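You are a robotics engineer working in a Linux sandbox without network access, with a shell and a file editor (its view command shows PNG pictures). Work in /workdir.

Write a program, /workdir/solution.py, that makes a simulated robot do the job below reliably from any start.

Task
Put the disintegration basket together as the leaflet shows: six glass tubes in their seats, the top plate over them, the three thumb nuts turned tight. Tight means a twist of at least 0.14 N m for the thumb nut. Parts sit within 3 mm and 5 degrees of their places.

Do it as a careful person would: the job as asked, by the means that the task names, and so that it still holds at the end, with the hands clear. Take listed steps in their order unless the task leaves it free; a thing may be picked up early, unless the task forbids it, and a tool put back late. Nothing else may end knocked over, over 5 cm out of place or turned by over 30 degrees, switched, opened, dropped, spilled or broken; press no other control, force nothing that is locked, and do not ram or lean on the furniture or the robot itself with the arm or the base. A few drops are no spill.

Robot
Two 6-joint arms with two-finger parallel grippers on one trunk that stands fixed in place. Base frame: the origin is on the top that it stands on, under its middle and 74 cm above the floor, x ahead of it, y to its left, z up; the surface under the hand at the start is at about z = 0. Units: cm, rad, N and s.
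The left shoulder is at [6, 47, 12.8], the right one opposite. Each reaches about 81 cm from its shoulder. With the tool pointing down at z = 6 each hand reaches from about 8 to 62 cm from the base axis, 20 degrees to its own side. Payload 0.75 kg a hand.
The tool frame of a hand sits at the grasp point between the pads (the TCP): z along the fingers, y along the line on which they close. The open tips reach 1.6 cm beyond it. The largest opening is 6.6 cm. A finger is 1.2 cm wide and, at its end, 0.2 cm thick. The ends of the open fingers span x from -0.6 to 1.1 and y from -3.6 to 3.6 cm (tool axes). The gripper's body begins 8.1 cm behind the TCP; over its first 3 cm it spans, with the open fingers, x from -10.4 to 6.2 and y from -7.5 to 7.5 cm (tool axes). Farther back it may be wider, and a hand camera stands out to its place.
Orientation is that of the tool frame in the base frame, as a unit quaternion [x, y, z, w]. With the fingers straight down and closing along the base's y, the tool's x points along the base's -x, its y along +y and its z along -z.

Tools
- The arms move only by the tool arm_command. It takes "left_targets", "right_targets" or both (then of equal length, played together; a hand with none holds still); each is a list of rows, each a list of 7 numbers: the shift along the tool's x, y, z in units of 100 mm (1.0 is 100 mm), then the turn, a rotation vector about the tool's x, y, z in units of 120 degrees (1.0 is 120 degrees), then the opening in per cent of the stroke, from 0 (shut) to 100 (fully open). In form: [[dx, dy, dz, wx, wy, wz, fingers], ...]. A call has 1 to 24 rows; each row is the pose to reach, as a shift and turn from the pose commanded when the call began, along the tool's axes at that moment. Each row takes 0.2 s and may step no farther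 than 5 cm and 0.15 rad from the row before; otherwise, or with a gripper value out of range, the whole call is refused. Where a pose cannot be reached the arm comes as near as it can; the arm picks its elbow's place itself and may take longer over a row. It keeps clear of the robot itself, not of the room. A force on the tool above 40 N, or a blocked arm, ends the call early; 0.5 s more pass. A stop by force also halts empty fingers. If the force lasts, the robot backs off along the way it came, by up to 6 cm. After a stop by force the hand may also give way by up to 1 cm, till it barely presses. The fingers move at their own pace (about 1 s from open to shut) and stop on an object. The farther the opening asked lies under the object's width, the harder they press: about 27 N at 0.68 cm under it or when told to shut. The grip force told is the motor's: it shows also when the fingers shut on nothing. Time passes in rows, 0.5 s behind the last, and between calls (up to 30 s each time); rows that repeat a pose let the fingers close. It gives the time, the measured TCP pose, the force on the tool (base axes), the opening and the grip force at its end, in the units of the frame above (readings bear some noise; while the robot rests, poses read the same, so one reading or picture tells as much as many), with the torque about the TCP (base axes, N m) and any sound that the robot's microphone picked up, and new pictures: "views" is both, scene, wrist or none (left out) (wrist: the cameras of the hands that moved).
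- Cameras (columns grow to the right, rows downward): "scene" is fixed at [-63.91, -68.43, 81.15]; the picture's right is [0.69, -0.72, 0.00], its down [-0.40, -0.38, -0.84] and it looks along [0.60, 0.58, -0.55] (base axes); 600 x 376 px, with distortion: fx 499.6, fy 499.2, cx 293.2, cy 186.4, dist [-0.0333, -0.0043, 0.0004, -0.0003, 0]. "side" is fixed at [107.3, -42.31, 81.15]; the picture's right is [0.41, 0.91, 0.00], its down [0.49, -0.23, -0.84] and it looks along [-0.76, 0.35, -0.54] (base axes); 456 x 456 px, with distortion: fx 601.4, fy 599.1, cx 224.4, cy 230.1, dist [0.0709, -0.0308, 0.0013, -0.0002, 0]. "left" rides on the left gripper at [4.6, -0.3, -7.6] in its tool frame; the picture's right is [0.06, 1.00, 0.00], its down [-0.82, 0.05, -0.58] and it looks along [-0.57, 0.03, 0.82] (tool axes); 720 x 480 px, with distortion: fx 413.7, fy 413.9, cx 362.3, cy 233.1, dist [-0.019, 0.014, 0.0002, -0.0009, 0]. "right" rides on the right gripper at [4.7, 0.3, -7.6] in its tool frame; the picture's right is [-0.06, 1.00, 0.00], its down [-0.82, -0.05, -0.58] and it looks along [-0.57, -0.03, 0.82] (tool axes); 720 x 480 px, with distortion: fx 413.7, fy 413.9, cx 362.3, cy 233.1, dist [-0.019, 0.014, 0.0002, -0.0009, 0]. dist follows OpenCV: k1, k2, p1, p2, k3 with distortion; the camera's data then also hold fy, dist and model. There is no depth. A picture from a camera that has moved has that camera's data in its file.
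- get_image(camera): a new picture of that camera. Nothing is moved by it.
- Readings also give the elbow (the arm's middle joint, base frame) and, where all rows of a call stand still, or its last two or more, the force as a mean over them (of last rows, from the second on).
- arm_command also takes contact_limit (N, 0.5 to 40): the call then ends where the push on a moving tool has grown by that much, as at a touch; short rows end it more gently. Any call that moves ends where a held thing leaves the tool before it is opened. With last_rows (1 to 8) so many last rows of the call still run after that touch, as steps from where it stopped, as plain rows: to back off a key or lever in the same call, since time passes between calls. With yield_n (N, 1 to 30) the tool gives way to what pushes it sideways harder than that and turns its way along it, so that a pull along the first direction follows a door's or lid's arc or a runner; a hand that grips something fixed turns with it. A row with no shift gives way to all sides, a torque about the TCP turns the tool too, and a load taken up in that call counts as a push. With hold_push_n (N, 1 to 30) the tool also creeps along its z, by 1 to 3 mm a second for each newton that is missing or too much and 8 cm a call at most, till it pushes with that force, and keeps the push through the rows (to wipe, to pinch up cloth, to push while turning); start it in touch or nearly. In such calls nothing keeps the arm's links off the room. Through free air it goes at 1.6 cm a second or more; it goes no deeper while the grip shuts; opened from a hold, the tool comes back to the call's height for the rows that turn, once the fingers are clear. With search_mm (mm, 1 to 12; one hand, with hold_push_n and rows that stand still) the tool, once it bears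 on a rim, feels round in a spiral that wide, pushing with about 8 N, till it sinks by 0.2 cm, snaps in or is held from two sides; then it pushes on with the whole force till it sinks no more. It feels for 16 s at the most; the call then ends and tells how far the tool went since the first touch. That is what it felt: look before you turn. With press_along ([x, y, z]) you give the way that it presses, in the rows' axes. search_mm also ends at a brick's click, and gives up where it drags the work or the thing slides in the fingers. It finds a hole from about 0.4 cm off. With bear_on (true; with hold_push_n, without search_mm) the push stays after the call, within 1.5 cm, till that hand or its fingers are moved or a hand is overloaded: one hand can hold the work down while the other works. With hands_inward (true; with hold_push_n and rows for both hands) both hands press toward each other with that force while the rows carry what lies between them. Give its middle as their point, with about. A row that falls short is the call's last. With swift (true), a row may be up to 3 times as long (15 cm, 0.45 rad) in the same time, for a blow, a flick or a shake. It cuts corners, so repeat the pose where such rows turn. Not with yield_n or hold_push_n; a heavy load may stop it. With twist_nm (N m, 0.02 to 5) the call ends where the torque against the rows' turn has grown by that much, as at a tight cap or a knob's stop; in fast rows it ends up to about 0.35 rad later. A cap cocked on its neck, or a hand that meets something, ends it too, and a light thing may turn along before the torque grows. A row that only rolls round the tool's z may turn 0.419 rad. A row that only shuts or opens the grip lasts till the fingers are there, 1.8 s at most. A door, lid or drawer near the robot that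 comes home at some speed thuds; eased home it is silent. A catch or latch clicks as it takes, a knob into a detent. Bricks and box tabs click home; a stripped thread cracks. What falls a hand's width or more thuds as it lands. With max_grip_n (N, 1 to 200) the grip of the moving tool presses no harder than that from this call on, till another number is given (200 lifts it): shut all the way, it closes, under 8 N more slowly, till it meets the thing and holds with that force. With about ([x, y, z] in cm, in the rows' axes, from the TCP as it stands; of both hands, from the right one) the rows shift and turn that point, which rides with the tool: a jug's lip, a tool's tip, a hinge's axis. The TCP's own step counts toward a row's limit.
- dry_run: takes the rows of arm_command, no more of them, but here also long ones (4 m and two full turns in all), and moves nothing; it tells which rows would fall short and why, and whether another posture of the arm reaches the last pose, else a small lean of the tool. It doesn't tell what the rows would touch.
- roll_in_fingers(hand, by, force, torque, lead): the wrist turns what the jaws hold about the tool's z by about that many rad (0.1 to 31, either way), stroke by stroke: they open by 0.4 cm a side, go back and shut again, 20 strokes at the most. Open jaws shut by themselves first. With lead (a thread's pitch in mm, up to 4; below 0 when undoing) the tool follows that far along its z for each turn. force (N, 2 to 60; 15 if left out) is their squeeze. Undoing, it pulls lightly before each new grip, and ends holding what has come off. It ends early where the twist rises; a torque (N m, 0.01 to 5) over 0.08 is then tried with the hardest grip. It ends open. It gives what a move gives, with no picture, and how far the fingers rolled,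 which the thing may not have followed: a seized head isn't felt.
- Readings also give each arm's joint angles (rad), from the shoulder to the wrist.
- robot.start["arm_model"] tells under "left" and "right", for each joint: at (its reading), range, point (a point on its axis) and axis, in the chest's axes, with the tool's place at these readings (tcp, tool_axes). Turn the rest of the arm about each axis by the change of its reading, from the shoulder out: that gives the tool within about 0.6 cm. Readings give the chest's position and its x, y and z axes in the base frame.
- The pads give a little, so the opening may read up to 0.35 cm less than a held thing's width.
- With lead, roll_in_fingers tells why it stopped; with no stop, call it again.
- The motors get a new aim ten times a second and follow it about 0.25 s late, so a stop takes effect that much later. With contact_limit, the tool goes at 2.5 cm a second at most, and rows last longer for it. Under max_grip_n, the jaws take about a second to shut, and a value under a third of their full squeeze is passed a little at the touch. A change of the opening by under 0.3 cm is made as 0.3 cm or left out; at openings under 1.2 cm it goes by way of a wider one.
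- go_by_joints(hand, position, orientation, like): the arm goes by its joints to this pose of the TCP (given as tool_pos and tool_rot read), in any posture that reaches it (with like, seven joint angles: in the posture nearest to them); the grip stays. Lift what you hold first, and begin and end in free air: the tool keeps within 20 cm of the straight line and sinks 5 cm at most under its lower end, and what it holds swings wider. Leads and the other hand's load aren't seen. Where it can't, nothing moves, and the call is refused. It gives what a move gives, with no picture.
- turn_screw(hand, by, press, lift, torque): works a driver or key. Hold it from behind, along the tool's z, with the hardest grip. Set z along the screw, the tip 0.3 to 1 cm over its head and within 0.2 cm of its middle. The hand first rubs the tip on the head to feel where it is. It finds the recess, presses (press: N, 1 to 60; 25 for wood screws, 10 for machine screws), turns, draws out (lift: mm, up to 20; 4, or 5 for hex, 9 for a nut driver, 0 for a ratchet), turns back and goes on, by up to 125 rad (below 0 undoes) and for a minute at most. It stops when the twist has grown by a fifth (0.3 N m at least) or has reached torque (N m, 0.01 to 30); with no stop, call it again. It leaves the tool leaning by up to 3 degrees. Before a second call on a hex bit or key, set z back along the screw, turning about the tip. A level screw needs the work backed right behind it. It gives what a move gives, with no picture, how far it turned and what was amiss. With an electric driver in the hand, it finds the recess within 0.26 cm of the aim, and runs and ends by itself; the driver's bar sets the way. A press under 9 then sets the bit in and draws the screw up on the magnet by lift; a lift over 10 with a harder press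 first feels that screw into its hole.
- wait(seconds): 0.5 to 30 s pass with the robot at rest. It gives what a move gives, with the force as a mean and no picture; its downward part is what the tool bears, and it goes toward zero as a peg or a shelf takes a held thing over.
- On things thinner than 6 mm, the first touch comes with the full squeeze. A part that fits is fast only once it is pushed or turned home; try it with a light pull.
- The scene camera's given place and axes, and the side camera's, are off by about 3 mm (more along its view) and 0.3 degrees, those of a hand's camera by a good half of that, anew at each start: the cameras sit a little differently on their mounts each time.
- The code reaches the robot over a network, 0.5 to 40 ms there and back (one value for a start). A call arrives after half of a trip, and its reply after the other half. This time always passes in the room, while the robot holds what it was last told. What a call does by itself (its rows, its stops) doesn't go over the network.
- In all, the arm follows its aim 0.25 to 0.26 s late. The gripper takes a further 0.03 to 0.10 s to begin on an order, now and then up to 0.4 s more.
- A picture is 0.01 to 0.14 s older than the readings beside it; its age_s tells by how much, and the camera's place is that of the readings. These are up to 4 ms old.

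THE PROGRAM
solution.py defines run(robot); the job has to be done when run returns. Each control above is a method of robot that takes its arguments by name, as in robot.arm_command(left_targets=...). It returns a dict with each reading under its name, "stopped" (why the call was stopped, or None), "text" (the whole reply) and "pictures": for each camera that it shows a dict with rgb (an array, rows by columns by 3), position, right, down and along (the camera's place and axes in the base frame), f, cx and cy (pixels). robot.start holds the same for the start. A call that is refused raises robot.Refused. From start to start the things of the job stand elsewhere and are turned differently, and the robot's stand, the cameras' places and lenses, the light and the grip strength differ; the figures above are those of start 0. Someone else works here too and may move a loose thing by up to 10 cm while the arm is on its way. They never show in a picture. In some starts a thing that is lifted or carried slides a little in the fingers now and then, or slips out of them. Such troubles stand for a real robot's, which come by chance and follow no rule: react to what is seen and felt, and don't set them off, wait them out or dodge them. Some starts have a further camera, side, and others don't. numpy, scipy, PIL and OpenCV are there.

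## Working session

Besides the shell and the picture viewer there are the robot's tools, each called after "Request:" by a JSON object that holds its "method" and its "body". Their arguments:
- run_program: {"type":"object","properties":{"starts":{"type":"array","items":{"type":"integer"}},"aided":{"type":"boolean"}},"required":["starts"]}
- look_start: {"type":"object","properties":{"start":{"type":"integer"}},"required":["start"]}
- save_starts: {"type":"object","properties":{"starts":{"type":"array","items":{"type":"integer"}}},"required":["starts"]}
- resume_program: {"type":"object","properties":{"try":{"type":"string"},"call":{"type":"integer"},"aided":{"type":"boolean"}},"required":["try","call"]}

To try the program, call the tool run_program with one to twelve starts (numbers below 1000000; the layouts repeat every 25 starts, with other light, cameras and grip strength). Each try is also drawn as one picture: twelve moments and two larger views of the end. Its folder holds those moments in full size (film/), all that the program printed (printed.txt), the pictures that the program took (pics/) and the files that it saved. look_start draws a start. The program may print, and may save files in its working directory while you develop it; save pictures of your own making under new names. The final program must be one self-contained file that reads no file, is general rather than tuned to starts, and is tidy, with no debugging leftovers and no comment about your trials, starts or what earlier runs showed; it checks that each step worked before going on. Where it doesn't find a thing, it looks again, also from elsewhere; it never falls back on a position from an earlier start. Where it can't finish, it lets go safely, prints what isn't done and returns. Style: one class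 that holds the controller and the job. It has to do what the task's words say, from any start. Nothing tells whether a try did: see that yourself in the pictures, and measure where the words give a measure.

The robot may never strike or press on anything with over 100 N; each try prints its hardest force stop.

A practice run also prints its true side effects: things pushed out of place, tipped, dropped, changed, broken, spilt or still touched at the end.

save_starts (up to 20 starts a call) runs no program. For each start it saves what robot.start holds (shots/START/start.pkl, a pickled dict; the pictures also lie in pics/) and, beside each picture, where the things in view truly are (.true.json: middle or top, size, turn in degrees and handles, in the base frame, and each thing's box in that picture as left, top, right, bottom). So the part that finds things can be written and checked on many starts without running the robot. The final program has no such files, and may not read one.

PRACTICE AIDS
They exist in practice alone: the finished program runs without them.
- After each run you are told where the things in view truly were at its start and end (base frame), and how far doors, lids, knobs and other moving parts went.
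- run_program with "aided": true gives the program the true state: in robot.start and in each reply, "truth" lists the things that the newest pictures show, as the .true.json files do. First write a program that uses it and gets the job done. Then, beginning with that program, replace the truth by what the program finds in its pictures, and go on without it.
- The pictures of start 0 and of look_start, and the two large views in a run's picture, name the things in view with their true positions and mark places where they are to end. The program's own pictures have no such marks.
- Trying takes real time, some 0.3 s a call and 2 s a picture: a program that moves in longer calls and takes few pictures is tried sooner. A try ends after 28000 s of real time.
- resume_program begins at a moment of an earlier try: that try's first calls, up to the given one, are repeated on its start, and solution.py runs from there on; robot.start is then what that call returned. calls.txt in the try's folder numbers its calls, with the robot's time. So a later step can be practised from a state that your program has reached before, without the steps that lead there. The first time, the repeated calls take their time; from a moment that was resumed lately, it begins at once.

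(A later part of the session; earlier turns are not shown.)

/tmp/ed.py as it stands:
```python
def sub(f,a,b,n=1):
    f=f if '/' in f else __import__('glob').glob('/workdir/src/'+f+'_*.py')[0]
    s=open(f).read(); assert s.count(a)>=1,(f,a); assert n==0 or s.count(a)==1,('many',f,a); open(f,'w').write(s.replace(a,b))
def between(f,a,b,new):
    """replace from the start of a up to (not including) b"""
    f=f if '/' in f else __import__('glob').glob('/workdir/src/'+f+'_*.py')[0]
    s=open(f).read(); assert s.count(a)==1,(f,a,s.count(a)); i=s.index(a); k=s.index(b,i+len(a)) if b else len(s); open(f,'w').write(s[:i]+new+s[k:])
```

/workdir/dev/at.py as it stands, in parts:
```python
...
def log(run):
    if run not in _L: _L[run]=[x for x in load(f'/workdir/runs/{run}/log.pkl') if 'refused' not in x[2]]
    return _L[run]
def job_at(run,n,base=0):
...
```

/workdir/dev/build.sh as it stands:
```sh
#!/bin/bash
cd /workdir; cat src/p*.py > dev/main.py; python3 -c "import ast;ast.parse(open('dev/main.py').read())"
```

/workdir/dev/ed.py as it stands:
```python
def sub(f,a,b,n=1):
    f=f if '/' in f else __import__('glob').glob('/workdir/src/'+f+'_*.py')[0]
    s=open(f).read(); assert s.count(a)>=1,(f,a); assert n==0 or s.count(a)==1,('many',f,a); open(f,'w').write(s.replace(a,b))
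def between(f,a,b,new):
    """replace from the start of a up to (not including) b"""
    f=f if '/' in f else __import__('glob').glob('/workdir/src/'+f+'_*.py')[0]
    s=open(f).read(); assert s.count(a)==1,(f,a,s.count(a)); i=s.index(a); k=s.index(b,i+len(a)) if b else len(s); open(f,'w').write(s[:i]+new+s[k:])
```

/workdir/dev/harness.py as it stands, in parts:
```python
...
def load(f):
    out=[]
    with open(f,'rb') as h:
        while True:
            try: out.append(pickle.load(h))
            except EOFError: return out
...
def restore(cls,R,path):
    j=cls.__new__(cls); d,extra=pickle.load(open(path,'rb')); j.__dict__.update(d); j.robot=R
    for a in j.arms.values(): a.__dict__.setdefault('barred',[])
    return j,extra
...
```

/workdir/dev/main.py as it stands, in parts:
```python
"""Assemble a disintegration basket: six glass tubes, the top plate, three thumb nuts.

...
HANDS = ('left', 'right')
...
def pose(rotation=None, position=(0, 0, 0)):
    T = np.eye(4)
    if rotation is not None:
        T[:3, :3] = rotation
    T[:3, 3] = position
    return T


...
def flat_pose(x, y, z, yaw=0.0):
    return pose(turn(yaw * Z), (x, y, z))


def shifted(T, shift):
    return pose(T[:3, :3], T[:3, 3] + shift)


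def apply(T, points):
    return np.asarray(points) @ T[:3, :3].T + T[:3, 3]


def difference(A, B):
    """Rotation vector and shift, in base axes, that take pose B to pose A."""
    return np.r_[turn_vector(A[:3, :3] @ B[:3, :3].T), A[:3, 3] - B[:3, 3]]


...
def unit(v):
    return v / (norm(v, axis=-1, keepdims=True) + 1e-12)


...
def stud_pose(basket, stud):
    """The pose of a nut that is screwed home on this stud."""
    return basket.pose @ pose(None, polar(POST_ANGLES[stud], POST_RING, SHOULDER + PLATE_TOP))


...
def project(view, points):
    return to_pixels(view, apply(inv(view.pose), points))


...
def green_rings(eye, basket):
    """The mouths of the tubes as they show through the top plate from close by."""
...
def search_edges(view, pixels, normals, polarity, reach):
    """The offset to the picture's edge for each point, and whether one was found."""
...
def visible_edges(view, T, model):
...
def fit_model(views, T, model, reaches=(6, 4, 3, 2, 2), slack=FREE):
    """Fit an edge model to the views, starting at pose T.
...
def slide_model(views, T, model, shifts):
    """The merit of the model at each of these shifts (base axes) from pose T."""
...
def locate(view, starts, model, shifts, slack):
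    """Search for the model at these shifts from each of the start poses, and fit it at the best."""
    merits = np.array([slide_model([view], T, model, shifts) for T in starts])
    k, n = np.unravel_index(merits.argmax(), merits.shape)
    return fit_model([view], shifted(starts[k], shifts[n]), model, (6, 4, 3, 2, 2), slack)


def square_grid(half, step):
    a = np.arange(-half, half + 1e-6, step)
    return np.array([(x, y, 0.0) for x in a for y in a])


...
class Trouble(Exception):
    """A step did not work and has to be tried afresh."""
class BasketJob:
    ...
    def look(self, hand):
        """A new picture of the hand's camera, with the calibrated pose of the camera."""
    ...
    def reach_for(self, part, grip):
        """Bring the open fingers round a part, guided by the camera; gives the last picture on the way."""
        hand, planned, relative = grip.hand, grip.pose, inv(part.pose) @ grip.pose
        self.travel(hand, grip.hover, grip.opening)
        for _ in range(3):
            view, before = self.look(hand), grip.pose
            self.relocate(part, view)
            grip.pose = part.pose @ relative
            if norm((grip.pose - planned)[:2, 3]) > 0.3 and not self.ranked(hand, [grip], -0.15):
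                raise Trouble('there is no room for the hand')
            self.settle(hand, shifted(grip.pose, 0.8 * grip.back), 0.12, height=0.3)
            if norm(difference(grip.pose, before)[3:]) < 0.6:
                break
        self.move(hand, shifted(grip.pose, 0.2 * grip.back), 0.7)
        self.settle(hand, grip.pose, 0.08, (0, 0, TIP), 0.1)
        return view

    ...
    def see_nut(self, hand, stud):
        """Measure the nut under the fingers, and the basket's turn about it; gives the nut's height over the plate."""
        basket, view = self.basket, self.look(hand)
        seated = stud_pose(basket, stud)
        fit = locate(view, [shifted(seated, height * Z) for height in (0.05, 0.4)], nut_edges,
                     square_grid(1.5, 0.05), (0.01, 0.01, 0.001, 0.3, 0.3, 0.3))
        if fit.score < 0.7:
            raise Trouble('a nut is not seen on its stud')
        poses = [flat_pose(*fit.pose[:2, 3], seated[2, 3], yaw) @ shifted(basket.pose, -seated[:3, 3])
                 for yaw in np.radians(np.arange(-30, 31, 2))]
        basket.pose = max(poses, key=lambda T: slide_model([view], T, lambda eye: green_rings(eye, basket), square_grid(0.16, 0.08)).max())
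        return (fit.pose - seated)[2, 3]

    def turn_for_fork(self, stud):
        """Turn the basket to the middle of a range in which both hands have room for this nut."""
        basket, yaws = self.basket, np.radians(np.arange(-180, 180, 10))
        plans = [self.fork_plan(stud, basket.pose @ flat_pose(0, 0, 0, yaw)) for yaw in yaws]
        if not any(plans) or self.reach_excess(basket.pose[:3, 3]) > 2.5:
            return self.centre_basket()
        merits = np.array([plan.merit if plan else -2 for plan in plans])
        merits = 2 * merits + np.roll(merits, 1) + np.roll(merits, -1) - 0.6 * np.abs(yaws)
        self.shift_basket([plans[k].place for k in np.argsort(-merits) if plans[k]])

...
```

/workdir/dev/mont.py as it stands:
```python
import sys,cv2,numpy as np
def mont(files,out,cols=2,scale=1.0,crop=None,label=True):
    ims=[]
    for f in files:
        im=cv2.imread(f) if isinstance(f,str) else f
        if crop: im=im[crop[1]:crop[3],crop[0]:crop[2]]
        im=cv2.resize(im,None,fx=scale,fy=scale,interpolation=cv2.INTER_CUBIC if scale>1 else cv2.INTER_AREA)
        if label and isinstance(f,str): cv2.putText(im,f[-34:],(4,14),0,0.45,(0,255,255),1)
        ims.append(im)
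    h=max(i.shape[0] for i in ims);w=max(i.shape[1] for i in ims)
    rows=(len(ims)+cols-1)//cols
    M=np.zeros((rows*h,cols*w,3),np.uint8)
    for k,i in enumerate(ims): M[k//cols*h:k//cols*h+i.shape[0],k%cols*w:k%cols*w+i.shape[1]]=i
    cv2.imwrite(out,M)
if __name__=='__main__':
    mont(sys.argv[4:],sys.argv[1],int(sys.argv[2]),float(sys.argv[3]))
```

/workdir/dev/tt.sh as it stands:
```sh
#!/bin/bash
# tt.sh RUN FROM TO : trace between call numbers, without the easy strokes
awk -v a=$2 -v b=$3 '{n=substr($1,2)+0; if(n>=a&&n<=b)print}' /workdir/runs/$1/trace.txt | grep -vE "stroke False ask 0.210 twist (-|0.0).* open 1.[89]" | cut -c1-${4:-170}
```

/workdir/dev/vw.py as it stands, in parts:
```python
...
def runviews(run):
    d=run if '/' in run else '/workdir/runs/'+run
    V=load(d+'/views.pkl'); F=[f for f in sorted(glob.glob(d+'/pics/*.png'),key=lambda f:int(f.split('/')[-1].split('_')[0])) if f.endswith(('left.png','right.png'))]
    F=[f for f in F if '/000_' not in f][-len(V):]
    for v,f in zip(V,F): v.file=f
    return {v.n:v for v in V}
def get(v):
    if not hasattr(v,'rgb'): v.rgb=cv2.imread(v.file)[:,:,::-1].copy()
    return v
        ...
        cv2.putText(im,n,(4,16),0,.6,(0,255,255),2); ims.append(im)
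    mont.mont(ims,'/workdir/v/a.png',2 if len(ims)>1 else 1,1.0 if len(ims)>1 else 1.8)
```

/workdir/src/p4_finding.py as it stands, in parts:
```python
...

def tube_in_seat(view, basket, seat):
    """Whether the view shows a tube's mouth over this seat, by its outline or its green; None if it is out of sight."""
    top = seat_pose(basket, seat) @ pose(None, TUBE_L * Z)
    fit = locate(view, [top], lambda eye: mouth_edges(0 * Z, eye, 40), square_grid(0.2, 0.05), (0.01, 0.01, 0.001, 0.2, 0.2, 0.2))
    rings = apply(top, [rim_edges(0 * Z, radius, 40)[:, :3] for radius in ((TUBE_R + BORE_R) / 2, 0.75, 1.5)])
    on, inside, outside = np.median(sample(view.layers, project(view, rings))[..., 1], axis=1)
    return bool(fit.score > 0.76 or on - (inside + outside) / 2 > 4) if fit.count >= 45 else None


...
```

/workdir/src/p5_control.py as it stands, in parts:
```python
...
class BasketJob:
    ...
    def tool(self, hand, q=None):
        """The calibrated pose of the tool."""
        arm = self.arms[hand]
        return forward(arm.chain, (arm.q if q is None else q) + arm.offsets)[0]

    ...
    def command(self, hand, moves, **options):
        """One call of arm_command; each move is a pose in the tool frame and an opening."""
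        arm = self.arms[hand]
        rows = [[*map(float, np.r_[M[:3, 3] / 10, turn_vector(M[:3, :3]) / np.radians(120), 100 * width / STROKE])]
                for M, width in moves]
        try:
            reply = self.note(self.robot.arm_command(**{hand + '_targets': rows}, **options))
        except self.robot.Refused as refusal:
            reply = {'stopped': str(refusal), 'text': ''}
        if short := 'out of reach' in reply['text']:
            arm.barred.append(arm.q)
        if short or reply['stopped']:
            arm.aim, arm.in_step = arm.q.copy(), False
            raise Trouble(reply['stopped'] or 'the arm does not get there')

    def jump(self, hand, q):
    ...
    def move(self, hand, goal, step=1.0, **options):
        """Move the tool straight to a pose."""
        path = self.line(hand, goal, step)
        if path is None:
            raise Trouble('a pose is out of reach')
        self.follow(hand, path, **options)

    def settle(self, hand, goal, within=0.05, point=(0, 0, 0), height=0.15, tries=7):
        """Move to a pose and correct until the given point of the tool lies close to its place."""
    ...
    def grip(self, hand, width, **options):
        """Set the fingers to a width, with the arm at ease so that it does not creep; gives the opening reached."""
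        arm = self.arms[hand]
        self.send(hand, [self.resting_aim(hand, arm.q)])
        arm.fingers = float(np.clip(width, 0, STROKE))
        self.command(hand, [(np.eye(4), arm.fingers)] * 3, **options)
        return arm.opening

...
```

```bash
cd /workdir/dev; cat > d53.py <<'E'
from at import *
from vw import *
import mont
ims=[]
for run,n in (('045_start61',567),('045_start61',628),('045_start61',683),('045_start62',649),('045_start66',544),('045_start66',1147),('045_start66',1246),('045_start66',1384),('045_start68',473),('045_start70',607),('045_start71',932),('045_start61',757)):
    V=runviews(run); v=get(V[n]); b=v.basket
    stud=min(range(3),key=lambda k:norm((stud_pose(b,k)-v.tool)[:2,3])); seated=stud_pose(b,stud)
    fit=locate(v,[shifted(seated,h*Z) for h in (.05,.4)],nut_edges,square_grid(1.5,.05),(0.01, 0.01, 0.001, 0.3, 0.3, 0.3))
    t=min([t for t in v.truth if t['name']=='thumb nut'],key=lambda t:norm(t['centre']-seated[:3,3]))
    print(run,n,'%.2f/%d'%(fit.score,fit.count),{g:round(float(x),2) for g,x in fit.groups.items()},(fit.pose-seated)[:3,3],'true',t['centre'],'steep %.2f'%unit(v.pose[:3,3]-fit.pose[:3,3])[2],'dist %.1f'%norm(v.pose[:3,3]-fit.pose[:3,3]))
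    im=v.rgb[:,:,::-1].copy(); c=project(v,apply(seated,1.2*Z)).astype(int); x=int(np.clip(c[0]-100,0,520)); y=int(np.clip(c[1]-80,0,320))
    im=cv2.resize(im[y:y+160,x:x+200],None,fx=2.3,fy=2.3,interpolation=cv2.INTER_CUBIC)
    M_,E,px,nn=visible_edges(v,fit.pose,nut_edges); off,ok=search_edges(v,px,nn,E[:,9],2)
    for p,g in zip(px,ok&(abs(off)<1)): cv2.circle(im,tuple(np.rint((p-(x,y)+.5)*2.3).astype(int)),1,(0,255,0) if g else (0,0,255),-1)
    cv2.putText(im,run[-2:]+' '+str(n),(4,16),0,.6,(0,255,255),2); ims.append(im)
mont.mont(ims,'/workdir/v/a.png',4,1.0)
E
python3 d53.py
```

```text
045_start61 567 0.67/52 {0: 0.58, 1: 0.88} [-0.13  0.01  0.09] true [22.5, 0.3, 8.8] steep 0.91 dist 10.6
045_start61 628 0.65/52 {0: 0.83, 1: 0.25} [ 0.05 -0.26  0.42] true [22.3, 0.1, 8.8] steep 0.94 dist 13.4
045_start61 683 0.65/52 {0: 0.61, 1: 0.75} [ 0.01  0.03 -0.01] true [22.3, 0.1, 8.8] steep 0.93 dist 12.3
045_start62 649 0.54/52 {0: 0.53, 1: 0.56} [-0.39 -0.26  0.25] true [22.7, -0.8, 9.3] steep 0.95 dist 13.7
045_start66 544 0.69/52 {0: 0.78, 1: 0.5} [-0.14  0.18  0.2 ] true [21.9, 1.2, 8.8] steep 0.92 dist 10.6
045_start66 1147 0.54/52 {0: 0.58, 1: 0.44} [-0.7   0.41  0.36] true [21.1, 1.8, 8.8] steep 0.93 dist 10.9
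045_start66 1246 0.69/52 {0: 0.72, 1: 0.62} [-0.68  0.54  0.19] true [19.3, 3.3, 8.8] steep 0.92 dist 10.4
045_start66 1384 0.63/52 {0: 0.67, 1: 0.56} [-0.49  0.28  0.28] true [21.5, 0.0, 8.8] steep 0.91 dist 10.4
045_start68 473 0.67/52 {0: 0.78, 1: 0.44} [ 0.33  0.05 -0.06] true [22.9, -3.0, 9.3] steep 0.94 dist 13.9
045_start70 607 0.29/52 {0: 0.31, 1: 0.25} [-1.53  1.48  0.39] true [21.2, 3.2, 8.8] steep 0.97 dist 9.8
045_start71 932 0.63/52 {0: 0.64, 1: 0.62} [ 0.24 -0.18  0.05] true [23.5, -1.1, 9.3] steep 0.94 dist 13.8
045_start61 757 0.67/52 {0: 0.75, 1: 0.5} [-0.33 -0.24  0.35] true [22.1, 0.0, 8.8] steep 0.92 dist 10.2
```

View /workdir/v/a.png

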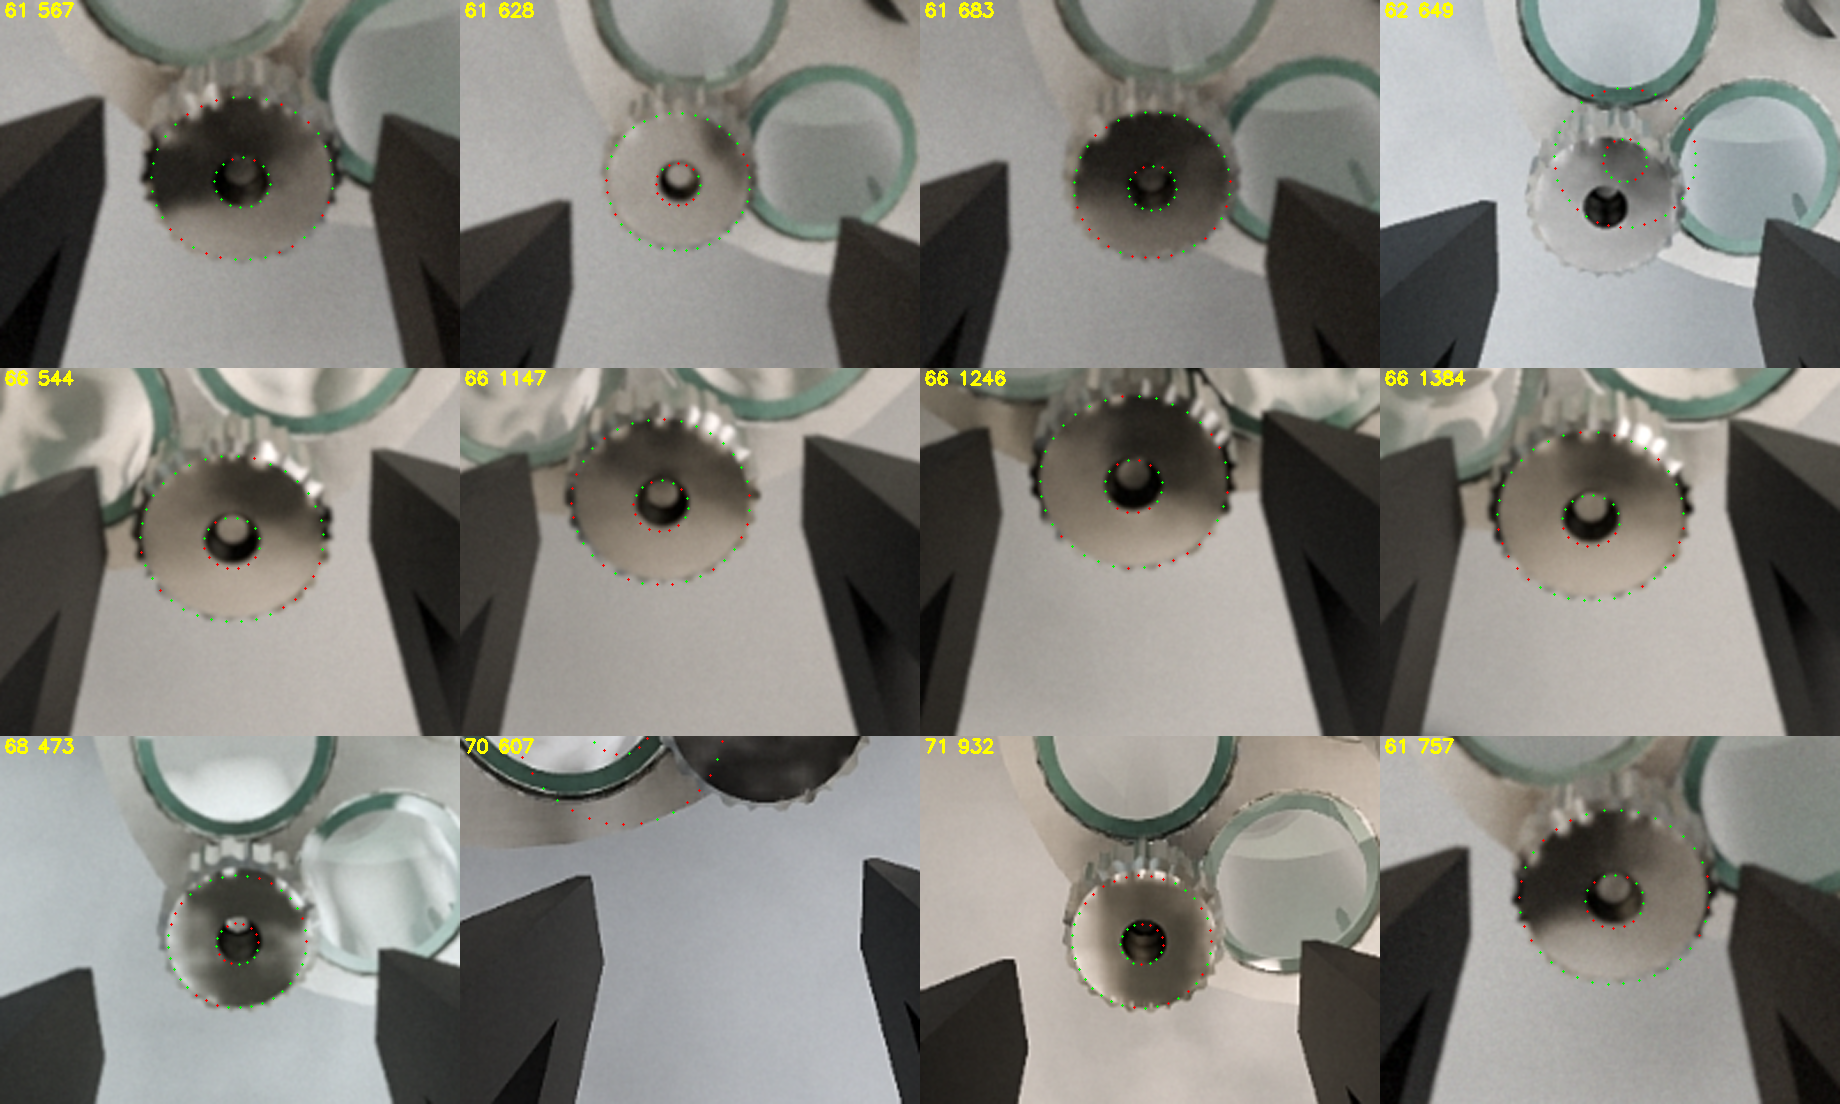

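```bash
cd /workdir/dev; sed -n '/^def peaks/,/^def turned/p;/^def grid_points/,/^def top_down/p' ../src/p4_finding.py; cat > d54.py <<'E'
from at import *
from vw import *
import time,sys
def cands(v,b,stud,K=4):
    seated=stud_pose(b,stud); shifts=square_grid(2.4,.05); starts=[shifted(seated,h*Z) for h in (.05,.4)]
    M=np.array([slide_model([v],T,nut_edges,shifts) for T in starts]); out=[]
    for _ in range(K):
        k,n=np.unravel_index(M.argmax(),M.shape); m=M[k,n]
        f=fit_model([v],shifted(starts[k],shifts[n]),nut_edges,(6,4,3,2,2),(0.01,0.01,0.001,.3,.3,.3))
        P=[flat_pose(*f.pose[:2,3],seated[2,3],y)@shifted(b.pose,-seated[:3,3]) for y in np.radians(np.arange(-30,31,2))]
        R=[slide_model([v],T,lambda e:green_rings(e,b),square_grid(.16,.08)).max() for T in P]
        out.append((m,f.score,max(R),*(f.pose-seated)[:3,3],-30+2*int(np.argmax(R))))
        M[:,norm(shifts-shifts[n],axis=1)<.4]=-9
    return np.array(out)
if __name__=='__main__':
    A=[]
    for d in sorted(glob.glob('/workdir/runs/045_start*')):
        run=d.split('/')[-1]; V=runviews(run); k=0
        for l in open(d+'/trace.txt'):
            bad='not seen on its stud' in l
            if 'nut height' in l or bad:
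                k+=1
                if k%3 and not bad: continue
                n=int(l[1:].split()[0]); v=get(V[n]); b=v.basket
                stud=min(range(3),key=lambda k:norm((stud_pose(b,k)-v.tool)[:2,3])); t=time.time()
                c=cands(v,b,stud); A.append((run,n,bad,c))
                if bad: print(run,n,'%.1fs'%(time.time()-t)); print(c)
                for key in ('rgb','layers','free','slopes'): v.__dict__.pop(key,0)
    pickle.dump(A,open('/workdir/v/sn.pkl','wb'))
    G=np.array([c for _,_,bad,c in A if not bad]); print(len(G))
    for name,X_ in (('first',G[:,0]),('others',G[:,1:].reshape(-1,7))): print(name,np.percentile(X_[:,:3],[0,2,10,50,90,98,100],axis=0).T)
E
time python3 d54.py
```

```text
def grid_points(area, step, z=0.0):
    x, y = np.meshgrid(np.arange(area[0], area[2], step), np.arange(area[1], area[3], step))
    return np.stack([x, y, np.full_like(x, z)], -1).astype(np.float32)


def top_down(view, z, area, step):
def peaks(merits, area, step, spacing, least, most):
    """The strongest local maxima of a stack of top-down maps: x, y, the map's number and the value."""
    merits = np.array(merits, np.float32)
    best = merits.max(0)
    rows, columns = np.nonzero((best >= cv2.dilate(best, np.ones((2 * int(spacing / step) + 1,) * 2))) & (best > least))
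    return [(area[0] + columns[i] * step, area[1] + rows[i] * step, merits[:, rows[i], columns[i]].argmax(),
             best[rows[i], columns[i]]) for i in np.argsort(-best[rows, columns])[:most]]


def turned_edges(E, yaw):
045_start61 567 0.3s
[[  0.59   0.67   0.74  -0.13   0.01   0.09  -2.  ]
 [  0.45   0.6    0.3   -1.54  -1.85   0.15 -30.  ]
 [  0.42   0.48   0.27  -0.43  -0.42  -0.13  -6.  ]
 [  0.31   0.7    0.07  -2.05   0.56   0.19  10.  ]]
045_start61 628 0.3s
[[  0.57   0.65   0.78   0.05  -0.26   0.42   0.  ]
 [  0.45   0.69   0.21  -1.7    0.38   0.62  28.  ]
 [  0.4    0.73   0.26  -1.33  -2.05   0.53 -28.  ]
 [  0.38   0.5    0.18  -0.5   -0.31  -0.03 -14.  ]]
045_start61 683 0.3s
[[  0.7    0.65   0.75   0.01   0.03  -0.01   0.  ]
 [  0.43   0.6    0.13  -1.39  -1.95   0.43 -26.  ]
 [  0.35   0.37   0.22  -0.2   -0.49  -0.17  -4.  ]
 [  0.33   0.46   0.18  -0.61  -0.28   0.14 -18.  ]]
045_start61 757 0.3s
[[  0.58   0.67   0.76  -0.33  -0.24   0.35   2.  ]
 [  0.46   0.6    0.34  -1.71  -1.89   0.07 -24.  ]
 [  0.38   0.46   0.29  -0.58  -0.6    0.05 -10.  ]
 [  0.36   0.71   0.08  -2.14   0.52   0.2  -18.  ]]
045_start62 649 0.3s
[[  0.56   0.54   0.25  -0.39  -0.26   0.25 -20.  ]
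 [  0.54   0.85   0.84   0.1    0.01   0.56   0.  ]
 [  0.51   0.71   0.24  -1.43  -1.87   0.69 -28.  ]
 [  0.44   0.63   0.2   -1.69   0.61   0.72  26.  ]]
045_start66 544 0.3s
[[  0.59   0.69   0.82  -0.14   0.18   0.2   -8.  ]
 [  0.55   0.69   0.31  -1.     2.27   0.18  20.  ]
 [  0.44   0.42   0.08  -2.1    0.36   0.25 -30.  ]
 [  0.41   0.4    0.29  -0.43   0.51   0.01   2.  ]]
045_start66 1147 0.3s
[[  0.63   0.54   0.77  -0.7    0.41   0.36 -10.  ]
 [  0.4    0.44   0.22  -1.02   1.92   0.21  30.  ]
 [  0.38   0.48   0.1   -1.3    0.89   0.7  -18.  ]
 [  0.37   0.37   0.31  -0.79   0.99   0.16   4.  ]]
045_start66 1246 0.3s
[[  0.6    0.69   0.64  -0.68   0.54   0.19   0.  ]
 [  0.41   0.35   0.21  -0.95   0.95  -0.18 -16.  ]
 [  0.4    0.31   0.17  -2.05   1.66   0.4    8.  ]
 [  0.37   0.44   0.23  -2.4    1.31   0.15 -24.  ]]
045_start66 1384 0.3s
[[  0.62   0.63   0.8   -0.49   0.28   0.28  -6.  ]
 [  0.43   0.42   0.3   -0.65   0.73  -0.1    4.  ]
 [  0.4    0.63   0.34  -1.06   2.45   0.19  20.  ]
 [  0.37   0.43   0.14  -1.17   0.63   0.09 -30.  ]]
045_start68 473 0.3s
[[  0.67   0.67   0.53   0.33   0.05  -0.06   2.  ]
 [  0.53   0.78   0.31  -2.27   0.26   0.58 -26.  ]
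 [  0.51   0.4    0.38  -0.33   0.06  -0.03  -4.  ]
 [  0.48   0.52   0.08  -0.33   2.24   0.04 -18.  ]]
045_start70 607 0.2s
[[  0.82   0.98   0.73  -0.45   2.19  -0.03  12.  ]
 [  0.43   0.57   0.12  -2.16   1.54   0.14 -24.  ]
 [  0.39   0.48   0.14  -0.93   1.74  -0.13 -10.  ]
 [  0.3    0.37   0.23  -1.53   1.75   0.18 -26.  ]]
045_start71 932 0.3s
[[  0.7    0.63   0.66   0.24  -0.18   0.05   2.  ]
 [  0.53   0.69   0.26  -2.32   0.26   0.57 -28.  ]
 [  0.5    0.42   0.32   0.11   0.22   0.36   8.  ]
 [  0.44   0.5    0.55  -0.3    0.01   0.54  -2.  ]]
193
first [[0.56 0.62 0.65 0.81 0.89 0.91 0.92]
 [0.71 0.76 0.87 0.96 1.   1.   1.  ]
 [0.55 0.58 0.64 0.73 0.83 0.85 0.86]]
others [[0.26 0.3  0.33 0.41 0.58 0.62 0.66]
 [0.25 0.27 0.33 0.48 0.71 0.77 0.85]
 [0.06 0.08 0.09 0.16 0.26 0.36 0.77]]
real	0m57.668s
user	0m54.393s
sys	0m3.721s
```

```bash
cd /workdir/dev; python3 - <<'E'
from ed import *
between('p8',"        basket, view = self.basket, self.look(hand)\n        seated = stud_pose","    def turn_for_fork(",'''        fit = fit_nut_on_basket(self.look(hand), self.basket, stud)
        if fit.merit < 1.68:
            raise Trouble('a nut is not seen on its stud')
        self.basket.pose = fit.basket
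        return (fit.pose - stud_pose(self.basket, stud))[2, 3]

''')
sub('/workdir/src/p4_finding.py','''def tube_in_seat(view, basket, seat):''','''def fit_nut_on_basket(view, basket, stud):
    """The fit of a nut near this stud that the tube mouths round it bear out best, with the basket's pose that goes with it."""
    seated, shifts, fits = stud_pose(basket, stud), square_grid(2.4, 0.05), []
    starts = [shifted(seated, height * Z) for height in (0.05, 0.4)]
    merits = np.array([slide_model([view], T, nut_edges, shifts) for T in starts])
    for _ in range(4):
        k, n = np.unravel_index(merits.argmax(), merits.shape)
        fit = fit_model([view], shifted(starts[k], shifts[n]), nut_edges, slack=(0.01, 0.01, 0.001, 0.3, 0.3, 0.3))
        poses = [flat_pose(*fit.pose[:2, 3], seated[2, 3], yaw) @ shifted(basket.pose, -seated[:3, 3])
                 for yaw in np.radians(np.arange(-30, 31, 2))]
        rings = [slide_model([view], T, lambda eye: green_rings(eye, basket), square_grid(0.16, 0.08)).max() for T in poses]
        fits.append(Record(pose=fit.pose, basket=poses[np.argmax(rings)], merit=merits[k, n] + fit.score + max(rings)))
        merits[:, norm(shifts - shifts[n], axis=1) < 0.4] = -1
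    return max(fits, key=lambda fit: fit.merit)


def tube_in_seat(view, basket, seat):''')
E
./build.sh; ./tt.sh 045_start66 895 1010 190; python3 - <<'E'
from at import *
L=log('045_start66')
for k in range(926,942):
    a,r=L[k][1],L[k][2]
    if 'left_tool_pos' in r: print(k,L[k][0],len(a.get('left_targets',[])),r['left_tool_pos'],r['left_contact_force'],r['left_opening'],r['left_joint angles'],(r['stopped'] or '')[:40])
E
```

```text
[896 1228s]  take nut z [ 0.  0. -1.] o 3.4 c -0.1
[898 1229s]   see nut [ 13.36 -18.81   0.66] d [-0.    0.02  0.    0.  ] 0.90/52 err [-0.54 -0.01 -0.14] t0
[904 1235s]   grip right 0.00 -> 1.85 [ 13.45 -18.6    2.62]
[906 1237s]   held nut [0.39 0.01 1.82] [-0. -0. -1.] 0.72 err [-0.49 -0.01 -0.08] t0
[906 1237s]  mate
[908 1241s]   held nut [0.41 0.01 1.82] [-0. -0. -1.] 0.67 err [-0.48 -0.13 -0.09] t1
[908 1241s]   see basket [18.11  4.01  0.02] d [0.15 0.12 0.01 0.05] 0.87/122 err [-0.49 -0.09 -0.01] t0
[912 1244s]   held nut [ 0.4  -0.    1.82] [-0. -0. -1.] 0.71 err [-0.48 -0.22 -0.02] t0
[912 1244s]   see basket [18.09  4.01  0.01] d [ 0.04 -0.03 -0.   -0.01] 0.93/101 err [-0.51 -0.09 -0.02] t0
[920 1252s]   SUNK 0.54/0.55 calls 8 off [-0.06 -0.09] F [ -2.8 -15.   -2.8]
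[921 1252s]   held nut [0.4  0.   1.82] [-0. -0. -1.] 0.84 err [-0.52 -0.14 -0.05] t0
[921 1252s]   see basket [18.05  3.95  0.05] d [ 0.51 -0.04 -0.05  0.04] 0.79/97 err [-0.45 -0.15  0.02] t0
[923 1254s]   grip right 2.53 -> 2.54 [14.46  3.85 10.44]
[925 1256s]   see basket [18.06  3.95  0.01] d [ 0.21  0.01 -0.01 -0.03] 0.80/158 err [-0.44 -0.05 -0.01] t0
[925 1256s] STEP 16 [0, 1, 2, 3, 4, 5] True {0, 1, 2} {0, 1} cpu 62
[925 1256s]  tighten
[925 1256s]  shift_basket
[928 1267s]   see basket [17.97  3.89 -0.01] d [-0.09 -0.09 -0.05 -0.02] 0.91/151 err [-0.53 -0.11 -0.04] t0
[937 1277s] TROUBLE stopped in row 4 (left hand): the force on the tool passed its limit at 41 N (the readings are from after the stop); the commanded pose is now the measured one ['tighten:
[937 1277s]  recover
[939 1279s]   grip left 3.59 -> 3.6 [17.03  3.15 13.81]
[942 1285s] survey
[990 1347s]   see basket [18.05  3.49 -0.06] d [-0.14 -0.02 -0.03 -0.1 ] 0.88/227 err [-0.55 -0.11 -0.08] t0
[991 1350s]   found 8 [('b', 18.0, 3.5, 4.5, 1.0)]
[991 1350s] STEP 17 [0, 1, 2, 3, 4, 5] True {0, 1, 2} {0, 1} cpu 71
[991 1350s]  tighten
[991 1350s]  shift_basket
[993 1357s]   see basket [18.07  3.47 -0.03] d [ 0.12  0.02 -0.02  0.03] 0.92/167 err [-0.53 -0.13 -0.05] t0
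[998 1363s]   grip left 0.00 -> 1.08 [18.08  3.29 11.64]
[1002 1372s]   press lag [ 0.08 -0.   -0.01] F [-0.4  2.2  3.3]
[1004 1374s]   grip left 2.27 -> 2.27 [18.13  3.74 11.65]
926 arm_command 0 [21.01, 34.07, 27.16] [0.9, -0.5, 1.3] 6.6 [0.761, -0.553, 0.0, 1.936, -0.049, 1.709, 0.042] 
927 arm_command 15 [18.91, 2.9, 15.66] [-3.1, 13.8, -4.5] 2.79 [1.3, 0.33, 0.0, 1.363, -0.035, 1.408, -0.227] 
929 arm_command 2 [19.01, 3.04, 15.15] [5.3, -17.9, 2.2] 2.79 [1.302, 0.323, 0.0, 1.391, -0.045, 1.379, -0.213] 
930 arm_command 3 [18.96, 3.04, 15.07] [-0.2, 0.7, 4.3] 2.79 [1.304, 0.325, 0.0, 1.393, -0.044, 1.379, -0.218] 
931 arm_command 2 [18.88, 3.0, 14.92] [-3.8, 12.2, -3.7] 2.79 [1.304, 0.328, 0.0, 1.391, -0.04, 1.379, -0.218] 
932 arm_command 2 [18.99, 2.96, 15.21] [3.2, -13.9, 0.1] 2.79 [1.304, 0.321, 0.0, 1.391, -0.045, 1.375, -0.216] 
933 arm_command 2 [18.99, 2.95, 15.1] [-1.7, 3.8, -0.1] 2.79 [1.304, 0.323, 0.0, 1.391, -0.045, 1.375, -0.216] 
934 arm_command 2 [18.87, 2.98, 15.09] [-2.2, 7.9, -0.9] 2.79 [1.306, 0.325, 0.0, 1.391, -0.044, 1.377, -0.215] 
935 arm_command 2 [18.86, 2.98, 15.09] [-1.7, 7.2, -1.3] 2.79 [1.306, 0.325, 0.0, 1.391, -0.044, 1.379, -0.215] 
936 arm_command 5 [19.16, 3.05, 13.75] [1.5, -1.7, 24.6] 2.81 [1.299, 0.319, 0.0, 1.445, -0.042, 1.311, -0.213] 
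937 arm_command 4 [19.21, 2.8, 13.8] [-1.9, 5.6, -0.5] 2.79 [1.297, 0.312, 0.0, 1.454, -0.038, 1.286, -0.223] stopped in row 4 (left hand): the force 
938 arm_command 1 [17.03, 2.11, 13.82] [1.5, -5.5, -1.3] 2.81 [1.346, 0.314, 0.0, 1.45, -0.04, 1.286, -0.22] 
939 arm_command 3 [17.01, 2.1, 13.85] [0.2, -2.9, -2.8] 3.6 [1.346, 0.314, 0.0, 1.45, -0.038, 1.285, -0.223] 
940 arm_command 6 [16.98, 2.16, 18.05] [0.9, -2.8, -7.4] 3.6 [1.346, 0.284, 0.0, 1.354, -0.037, 1.4, -0.225] 
941 arm_command 14 [20.3, 32.92, 27.13] [5.3, -5.5, 4.4] 3.6 [0.813, -0.55, 0.0, 1.934, -0.035, 1.7, 0.019] 
```

```bash
cd /workdir/dev; python3 - <<'E'
from at import *
L=log('045_start66')
j=job_at('045_start66',925); a=j.arms['left']; print('aim',a.aim,'q',a.q,'bias',a.bias*1000,a.in_step,'off',a.offsets*1000)
for k in range(927,941):
    a,r=L[k][1],L[k][2]
    if 'left_tool_pos' in r: print(k,np.round(np.array(a['left_targets'][-1])*[10,10,10,120,120,120,1],2),r['left_tool_pos'],r['left_tool_rot'],r['left_contact_force'],r['left_ft_torque'],[l[:200] for l in r['text'].split('\n') if not l.startswith(('left_','right_','chest','clock'))])
E
python3 vw.py 045_start66 928 993
```

```text
aim [ 0.82 -0.56  1.92 -0.04  1.71  0.03] q [ 0.76 -0.55  1.94 -0.05  1.71  0.04] bias [ 50.     0.52  -3.06   1.6    1.77 -10.49] True off [-23.66  -1.52   0.97  42.7   49.44 -31.8 ]
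927 [-18.11 -25.68  11.34   2.42  -1.44  47.17  42.42] [18.91, 2.9, 15.66] [0.693, 0.72, 0.004, 0.026] [-3.1, 13.8, -4.5] [-0.34, 0.0, -0.05] ["left joints allow a turn about the tool's z of: [2.793, -3.142]"]
929 [ 0.32  0.01 -0.25 -0.76 -1.1  -0.47 42.42] [19.01, 3.04, 15.15] [0.689, 0.724, 0.006, 0.033] [5.3, -17.9, 2.2] [0.32, 0.21, 0.0] ["left joints allow a turn about the tool's z of: [2.793, -3.142]"]
930 [-0.02 -0.16  1.22  0.63  1.42  0.37 42.42] [18.96, 3.04, 15.07] [0.691, 0.722, 0.006, 0.031] [-0.2, 0.7, 4.3] [0.32, 0.01, 0.02] ["left joints allow a turn about the tool's z of: [2.793, -3.142]"]
931 [-0.23  0.05 -0.27 -0.07 -0.53 -0.41 42.42] [18.88, 3.0, 14.92] [0.691, 0.722, 0.005, 0.029] [-3.8, 12.2, -3.7] [-0.1, -0.12, -0.01] ["left joints allow a turn about the tool's z of: [2.793, -3.142]"]
932 [ 0.04  0.15 -1.21 -0.64 -1.39 -0.1  42.42] [18.99, 2.96, 15.21] [0.691, 0.722, 0.005, 0.035] [3.2, -13.9, 0.1] [0.25, 0.21, 0.01] ["left joints allow a turn about the tool's z of: [2.793, -3.142]"]
933 [ 0.08 -0.19  1.25  0.7   1.72 -0.02 42.42] [18.99, 2.95, 15.1] [0.691, 0.722, 0.005, 0.034] [-1.7, 3.8, -0.1] [-0.04, -0.12, -0.02] ["left joints allow a turn about the tool's z of: [2.793, -3.142]"]
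934 [ 0.03 -0.03 -0.01  0.1   0.1  -0.04 42.42] [18.87, 2.98, 15.09] [0.691, 0.722, 0.006, 0.032] [-2.2, 7.9, -0.9] [-0.29, -0.17, -0.07] ["left joints allow a turn about the tool's z of: [2.793, -3.142]"]
935 [ 0.   -0.02 -0.01  0.05  0.01 -0.01 42.42] [18.86, 2.98, 15.09] [0.691, 0.722, 0.006, 0.032] [-1.7, 7.2, -1.3] [-0.28, -0.19, -0.04] ["left joints allow a turn about the tool's z of: [2.793, -3.142]"]
936 [ 0.23 -0.2   2.9   0.13  0.2   0.19 42.42] [19.16, 3.05, 13.75] [0.688, 0.725, 0.0, 0.04] [1.5, -1.7, 24.6] [0.56, 0.42, -0.04] ["left joints allow a turn about the tool's z of: [2.793, -3.142]"]
937 [ 0.11 -0.1   1.64  0.17  0.64  0.39 42.42] [19.21, 2.8, 13.8] [0.691, 0.721, -0.007, 0.048] [-1.9, 5.6, -0.5] [-0.31, -0.03, -0.01] ["left joints allow a turn about the tool's z of: [2.793, -3.142]", 'stops so far: 1, the hardest at 41 N', 'stopped in row 4 (left hand): the force on the tool passed its limit at 41 N (the readings are from after the stop); the commanded pose is now the measured one']
938 [-0.73 -2.19 -0.69  0.04 -1.2   2.87 42.42] [17.03, 2.11, 13.82] [0.708, 0.705, -0.008, 0.049] [1.5, -5.5, -1.3] [0.14, -0.05, -0.01] ["left joints allow a turn about the tool's z of: [2.793, -3.142]", 'stops so far: 1, the hardest at 41 N']
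939 [ 0.    0.    0.    0.    0.    0.   54.39] [17.01, 2.1, 13.85] [0.708, 0.704, -0.01, 0.049] [0.2, -2.9, -2.8] [0.16, -0.01, -0.01] ["left joints allow a turn about the tool's z of: [2.793, -3.142]", 'stops so far: 1, the hardest at 41 N']
940 [-0.31  0.27 -4.77 -0.29 -0.96 -0.3  54.39] [16.98, 2.16, 18.05] [0.707, 0.705, -0.012, 0.054] [0.9, -2.8, -7.4] [-0.33, -0.2, 0.01] ["left joints allow a turn about the tool's z of: [2.793, -3.142]", 'stops so far: 1, the hardest at 41 N']
```

```bash
cd /workdir/dev; python3 - <<'E'
from at import *
for run in ('045_start66','045_start53','045_start61'):
  print(run)
  for c in sorted(int(re.findall(r'ck_(\d+)',f)[0]) for f in glob.glob(f'/workdir/runs/{run}/ck_*.pkl'))[8:]:
    j,_=restore(BasketJob,None,f'/workdir/runs/{run}/ck_{c}.pkl')
    print(c,len(j.basket.nuts),len(j.basket.tight),*[(np.round(a.bias*1000).astype(int).tolist(),a.in_step) for a in j.arms.values()])
L=log('045_start66')
for k in range(533,548):
    a,r=L[k][1],L[k][2]
    if 'left_tool_pos' in r: print(k,[x for x in a if 'targ' in x],r['left_tool_pos'],r['left_contact_force'],r['right_tool_pos'],r['right_contact_force'],(r['stopped'] or '')[:300])
E
```

```text
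045_start66
313 0 0 ([-1, 4, -1, -1, 1, -3], True) ([1, 0, 4, 2, -1, -2], True)
347 0 0 ([-1, 5, 4, 0, 1, 1], True) ([1, 0, 1, 3, -2, 0], True)
393 1 0 ([-1, 5, 4, 0, 1, 1], True) ([-1, -1, 0, -2, 1, -2], True)
602 1 0 ([19, 4, 2, -2, -2, -3], True) ([3, 3, 1, 1, 0, 0], True)
660 1 1 ([41, 7, -8, 1, 3, -7], True) ([0, 0, 0, 0, 0, 0], True)
691 2 1 ([41, 7, -8, 1, 3, -7], True) ([-2, 3, -1, 2, 0, -2], True)
894 2 2 ([50, 1, -3, 2, 2, -10], True) ([0, 0, 0, 0, 0, 0], True)
925 3 2 ([50, 1, -3, 2, 2, -10], True) ([1, 4, -6, 3, 7, 1], True)
991 3 2 ([-2, 3, 4, 1, 1, -3], True) ([-1, 0, 4, -1, 0, -5], True)
1205 3 2 ([1, -1, 4, 9, -1, -19], True) ([1, 2, 2, 1, 1, -1], True)
1305 3 2 ([11, -15, 10, 14, -1, -24], True) ([-2, 2, 3, 2, -2, -4], True)
1442 3 2 ([22, -21, 12, 23, -4, -25], True) ([3, 1, 3, 0, -3, -1], True)
045_start53
341 0 0 ([4, 3, -1, 0, 2, 7], True) ([-1, -3, 3, 1, 3, 0], True)
375 1 0 ([4, 3, -1, 0, 2, 7], True) ([-1, 0, 3, 0, -3, -2], True)
547 1 1 ([12, 4, 4, -2, -9, -12], True) ([5, 3, 1, 3, 2, 7], True)
583 2 1 ([12, 4, 4, -2, -9, -12], True) ([-3, 3, -6, -2, 3, -1], True)
737 2 2 ([11, 5, 1, 1, -2, -39], True) ([0, 0, 0, 0, 0, 0], True)
794 3 2 ([11, 5, 1, 1, -2, -39], True) ([-2, -4, 9, 0, -3, 2], True)
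045_start61
313 0 0 ([1, -1, -1, -3, -4, -2], True) ([2, 4, 4, -1, -1, 2], True)
345 0 0 ([2, -1, 4, 2, -4, 2], True) ([2, 4, 4, -1, -1, 2], True)
376 0 0 ([-1, 4, 6, 2, -4, 1], True) ([-1, 4, -3, -1, 3, 1], True)
406 1 0 ([-1, 4, 6, 2, -4, 1], True) ([-1, 3, -4, -1, 0, 0], True)
626 1 0 ([3, 3, 2, -2, -1, 0], True) ([-11, -3, 15, 0, -7, 12], True)
678 1 0 ([3, 0, 3, -1, 0, 3], True) ([-13, -3, 15, 0, -7, 8], True)
733 1 0 ([0, 2, 1, -1, 1, -1], True) ([-12, -5, 16, 0, -6, 12], True)
816 1 0 ([0, 2, 3, 0, -1, -3], True) ([-31, -10, 21, 8, -14, -1], True)
874 1 1 ([0, 0, 0, 0, 0, 0], True) ([-50, -17, 23, 10, -14, 4], True)
902 2 1 ([0, 0, 0, 0, 0, 0], True) ([-45, -12, 9, 5, -13, 9], True)
1054 2 2 ([26, 8, -1, -2, 1, 9], True) ([-1, 4, 4, -1, -1, -2], True)
1084 3 2 ([26, 8, -1, -2, 1, 9], True) ([0, 3, -3, -1, 3, 0], True)
533 ['right_targets'] [14.99, 5.84, 9.62] [0.7, -0.1, 1.3] [21.55, 1.69, 10.49] [1.8, 6.6, -3.5] 
535 ['left_targets'] [15.05, 5.94, 9.52] [-0.9, -1.2, -2.3] [21.56, 1.7, 10.53] [2.5, 6.6, -4.1] 
536 ['right_targets'] [15.05, 5.97, 9.49] [-0.4, -2.5, -2.6] [21.87, 1.7, 10.97] [-4.3, -11.1, -3.6] 
537 ['right_targets'] [15.04, 5.97, 9.49] [-0.6, -2.7, -2.8] [21.77, 1.88, 10.76] [4.1, 8.8, 4.4] 
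538 ['right_targets'] [15.04, 5.97, 9.49] [-0.7, -2.7, -2.8] [21.64, 1.69, 10.74] [-2.9, -7.1, 0.2] 
539 ['right_targets'] [15.04, 5.97, 9.49] [0.0, -2.3, -1.2] [21.69, 1.66, 10.46] [-2.8, -6.8, 1.3] 
540 ['right_targets'] [15.04, 5.97, 9.49] [-1.4, -1.7, -1.8] [21.71, 1.69, 10.47] [0.7, 2.7, 0.5] 
541 ['right_targets'] [15.53, 6.14, 9.49] [0.6, 1.7, 2.4] [21.49, 1.76, 10.49] [3.6, 9.5, 3.5] stopped in row 5 (right hand): the torque grew by the amount asked; the commanded pose is now the measured one
542 ['right_targets'] [15.53, 6.14, 9.5] [0.8, 2.6, 3.2] [21.49, 1.76, 10.5] [0.0, -2.1, 0.2] 
543 ['right_targets'] [15.54, 6.13, 9.5] [0.5, 2.9, 3.8] [21.52, 1.77, 10.52] [0.5, -0.5, -1.8] 
545 ['left_targets'] [15.95, 6.32, 9.37] [-1.3, 1.1, -7.4] [21.52, 1.78, 10.53] [1.0, 0.3, -1.7] 
546 ['left_targets'] [16.15, 6.27, 9.51] [0.5, -0.6, -2.1] [21.5, 1.79, 10.54] [0.4, 1.7, -1.6] 
547 ['left_targets'] [14.26, 8.84, 11.74] [0.3, -10.5, -6.0] [21.51, 1.81, 10.57] [-0.5, -0.1, -2.2] 
```

```bash
cd /workdir/dev; python3 - <<'E'
from ed import *
sub('p5','''        if short or reply['stopped']:
            arm.aim, arm.in_step = arm.q.copy(), False
            raise''','''        if short or reply['stopped']:
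            for halted in self.arms.values():
                halted.aim, halted.in_step = halted.q.copy(), False
            raise''')
sub('p7','''        self.move(hand, shifted(grip.pose, 0.2 * grip.back), 0.7)
        self.settle(hand, grip.pose, 0.08''','''        for share in (0.5, 0.2):
            self.move(hand, near := shifted(grip.pose, share * grip.back), 0.7)
            if norm(difference(near, self.tool(hand))[3:]) > 0.7:
                raise Trouble('the fingers do not get round the part')
        self.settle(hand, grip.pose, 0.08''')
E
./build.sh; sed -n '/def command/,/def move/p' ../src/p5_control.py
python3 - <<'E'
from at import *
# how far does the helper sink / move after a stop of the other hand, and force peaks in the batch
for d in sorted(glob.glob('/workdir/runs/045_start*')):
    run=d.split('/')[-1]; L=[x for x in load(d+'/log.pkl')]
    F=[(max(abs(r[h+'_contact_force'][2]) for h in HANDS),k) for k,(n,a,r) in enumerate(L) if 'left_contact_force' in r]
    print(run,[(float(f),k) for f,k in sorted(F,reverse=True)[:5]],'refused',sum('refused' in r for n,a,r in L),'short',sum('out of reach' in r.get('text','') for n,a,r in L),[l.strip()[:150] for l in open(d+'/trace.txt') if 'TEXT' in l])
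E
```

```text
    def command(self, hand, moves, **options):
        """One call of arm_command; each move is a pose in the tool frame and an opening."""
        arm = self.arms[hand]
        rows = [[*map(float, np.r_[M[:3, 3] / 10, turn_vector(M[:3, :3]) / np.radians(120), 100 * width / STROKE])]
                for M, width in moves]
        try:
            reply = self.note(self.robot.arm_command(**{hand + '_targets': rows}, **options))
        except self.robot.Refused as refusal:
            reply = {'stopped': str(refusal), 'text': ''}
        if short := 'out of reach' in reply['text']:
            arm.barred.append(arm.q)
        if short or reply['stopped']:
            for halted in self.arms.values():
                halted.aim, halted.in_step = halted.q.copy(), False
            raise Trouble(reply['stopped'] or 'the arm does not get there')

    def jump(self, hand, q):
        """Go by joints to these readings; this also makes the motors' aim known exactly."""
        arm = self.arms[hand]
        aim = q - SAG * gravity_load(arm.chain, q) + np.sign(q - arm.q) * DEAD_BAND
        T = forward(arm.chain, aim)[0]
        try:
            reply = self.note(self.robot.go_by_joints(
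                hand=hand, position=T[:3, 3].tolist(), orientation=Rotation.from_matrix(T[:3, :3]).as_quat().tolist(),
                like=np.insert(aim, 2, 0.0).tolist()))
        except self.robot.Refused:
            return
        arm.in_step = not reply['stopped']
        arm.aim, arm.bias = aim if arm.in_step else arm.q.copy(), np.zeros(6)

    def move(self, hand, goal, step=1.0, **options):
045_start53 [(11.6, 773), (11.5, 772), (10.0, 84), (9.5, 770), (9.2, 842)] refused 0 short 0 []
045_start56 [(18.8, 682), (18.1, 684), (16.5, 683), (16.0, 681), (13.7, 685)] refused 0 short 0 []
045_start57 [(14.2, 212), (12.4, 352), (11.3, 87), (11.1, 365), (11.1, 223)] refused 0 short 0 []
045_start61 [(12.2, 192), (10.2, 232), (10.1, 84), (9.7, 193), (9.3, 920)] refused 0 short 0 []
045_start62 [(8.8, 119), (8.7, 597), (8.7, 255), (8.6, 368), (8.6, 151)] refused 0 short 0 []
045_start65 [(19.9, 236), (10.8, 351), (9.6, 88), (9.5, 988), (9.3, 468)] refused 0 short 0 []
045_start66 [(24.6, 936), (10.0, 1413), (10.0, 1031), (9.6, 532), (9.6, 343)] refused 0 short 0 []
045_start68 [(10.6, 332), (10.0, 292), (9.8, 143), (9.7, 533), (9.7, 363)] refused 0 short 0 []
045_start69 [(11.4, 135), (11.1, 172), (9.6, 86), (9.1, 387), (8.6, 348)] refused 0 short 0 []
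045_start70 [(10.2, 699), (9.6, 844), (9.5, 267), (9.1, 413), (9.0, 252)] refused 0 short 0 []
045_start71 [(13.6, 323), (12.1, 224), (11.9, 227), (10.1, 646), (9.9, 1106)] refused 0 short 0 []
045_start73 [(13.6, 341), (13.3, 271), (11.8, 84), (10.8, 375), (10.8, 210)] refused 0 short 0 []
```

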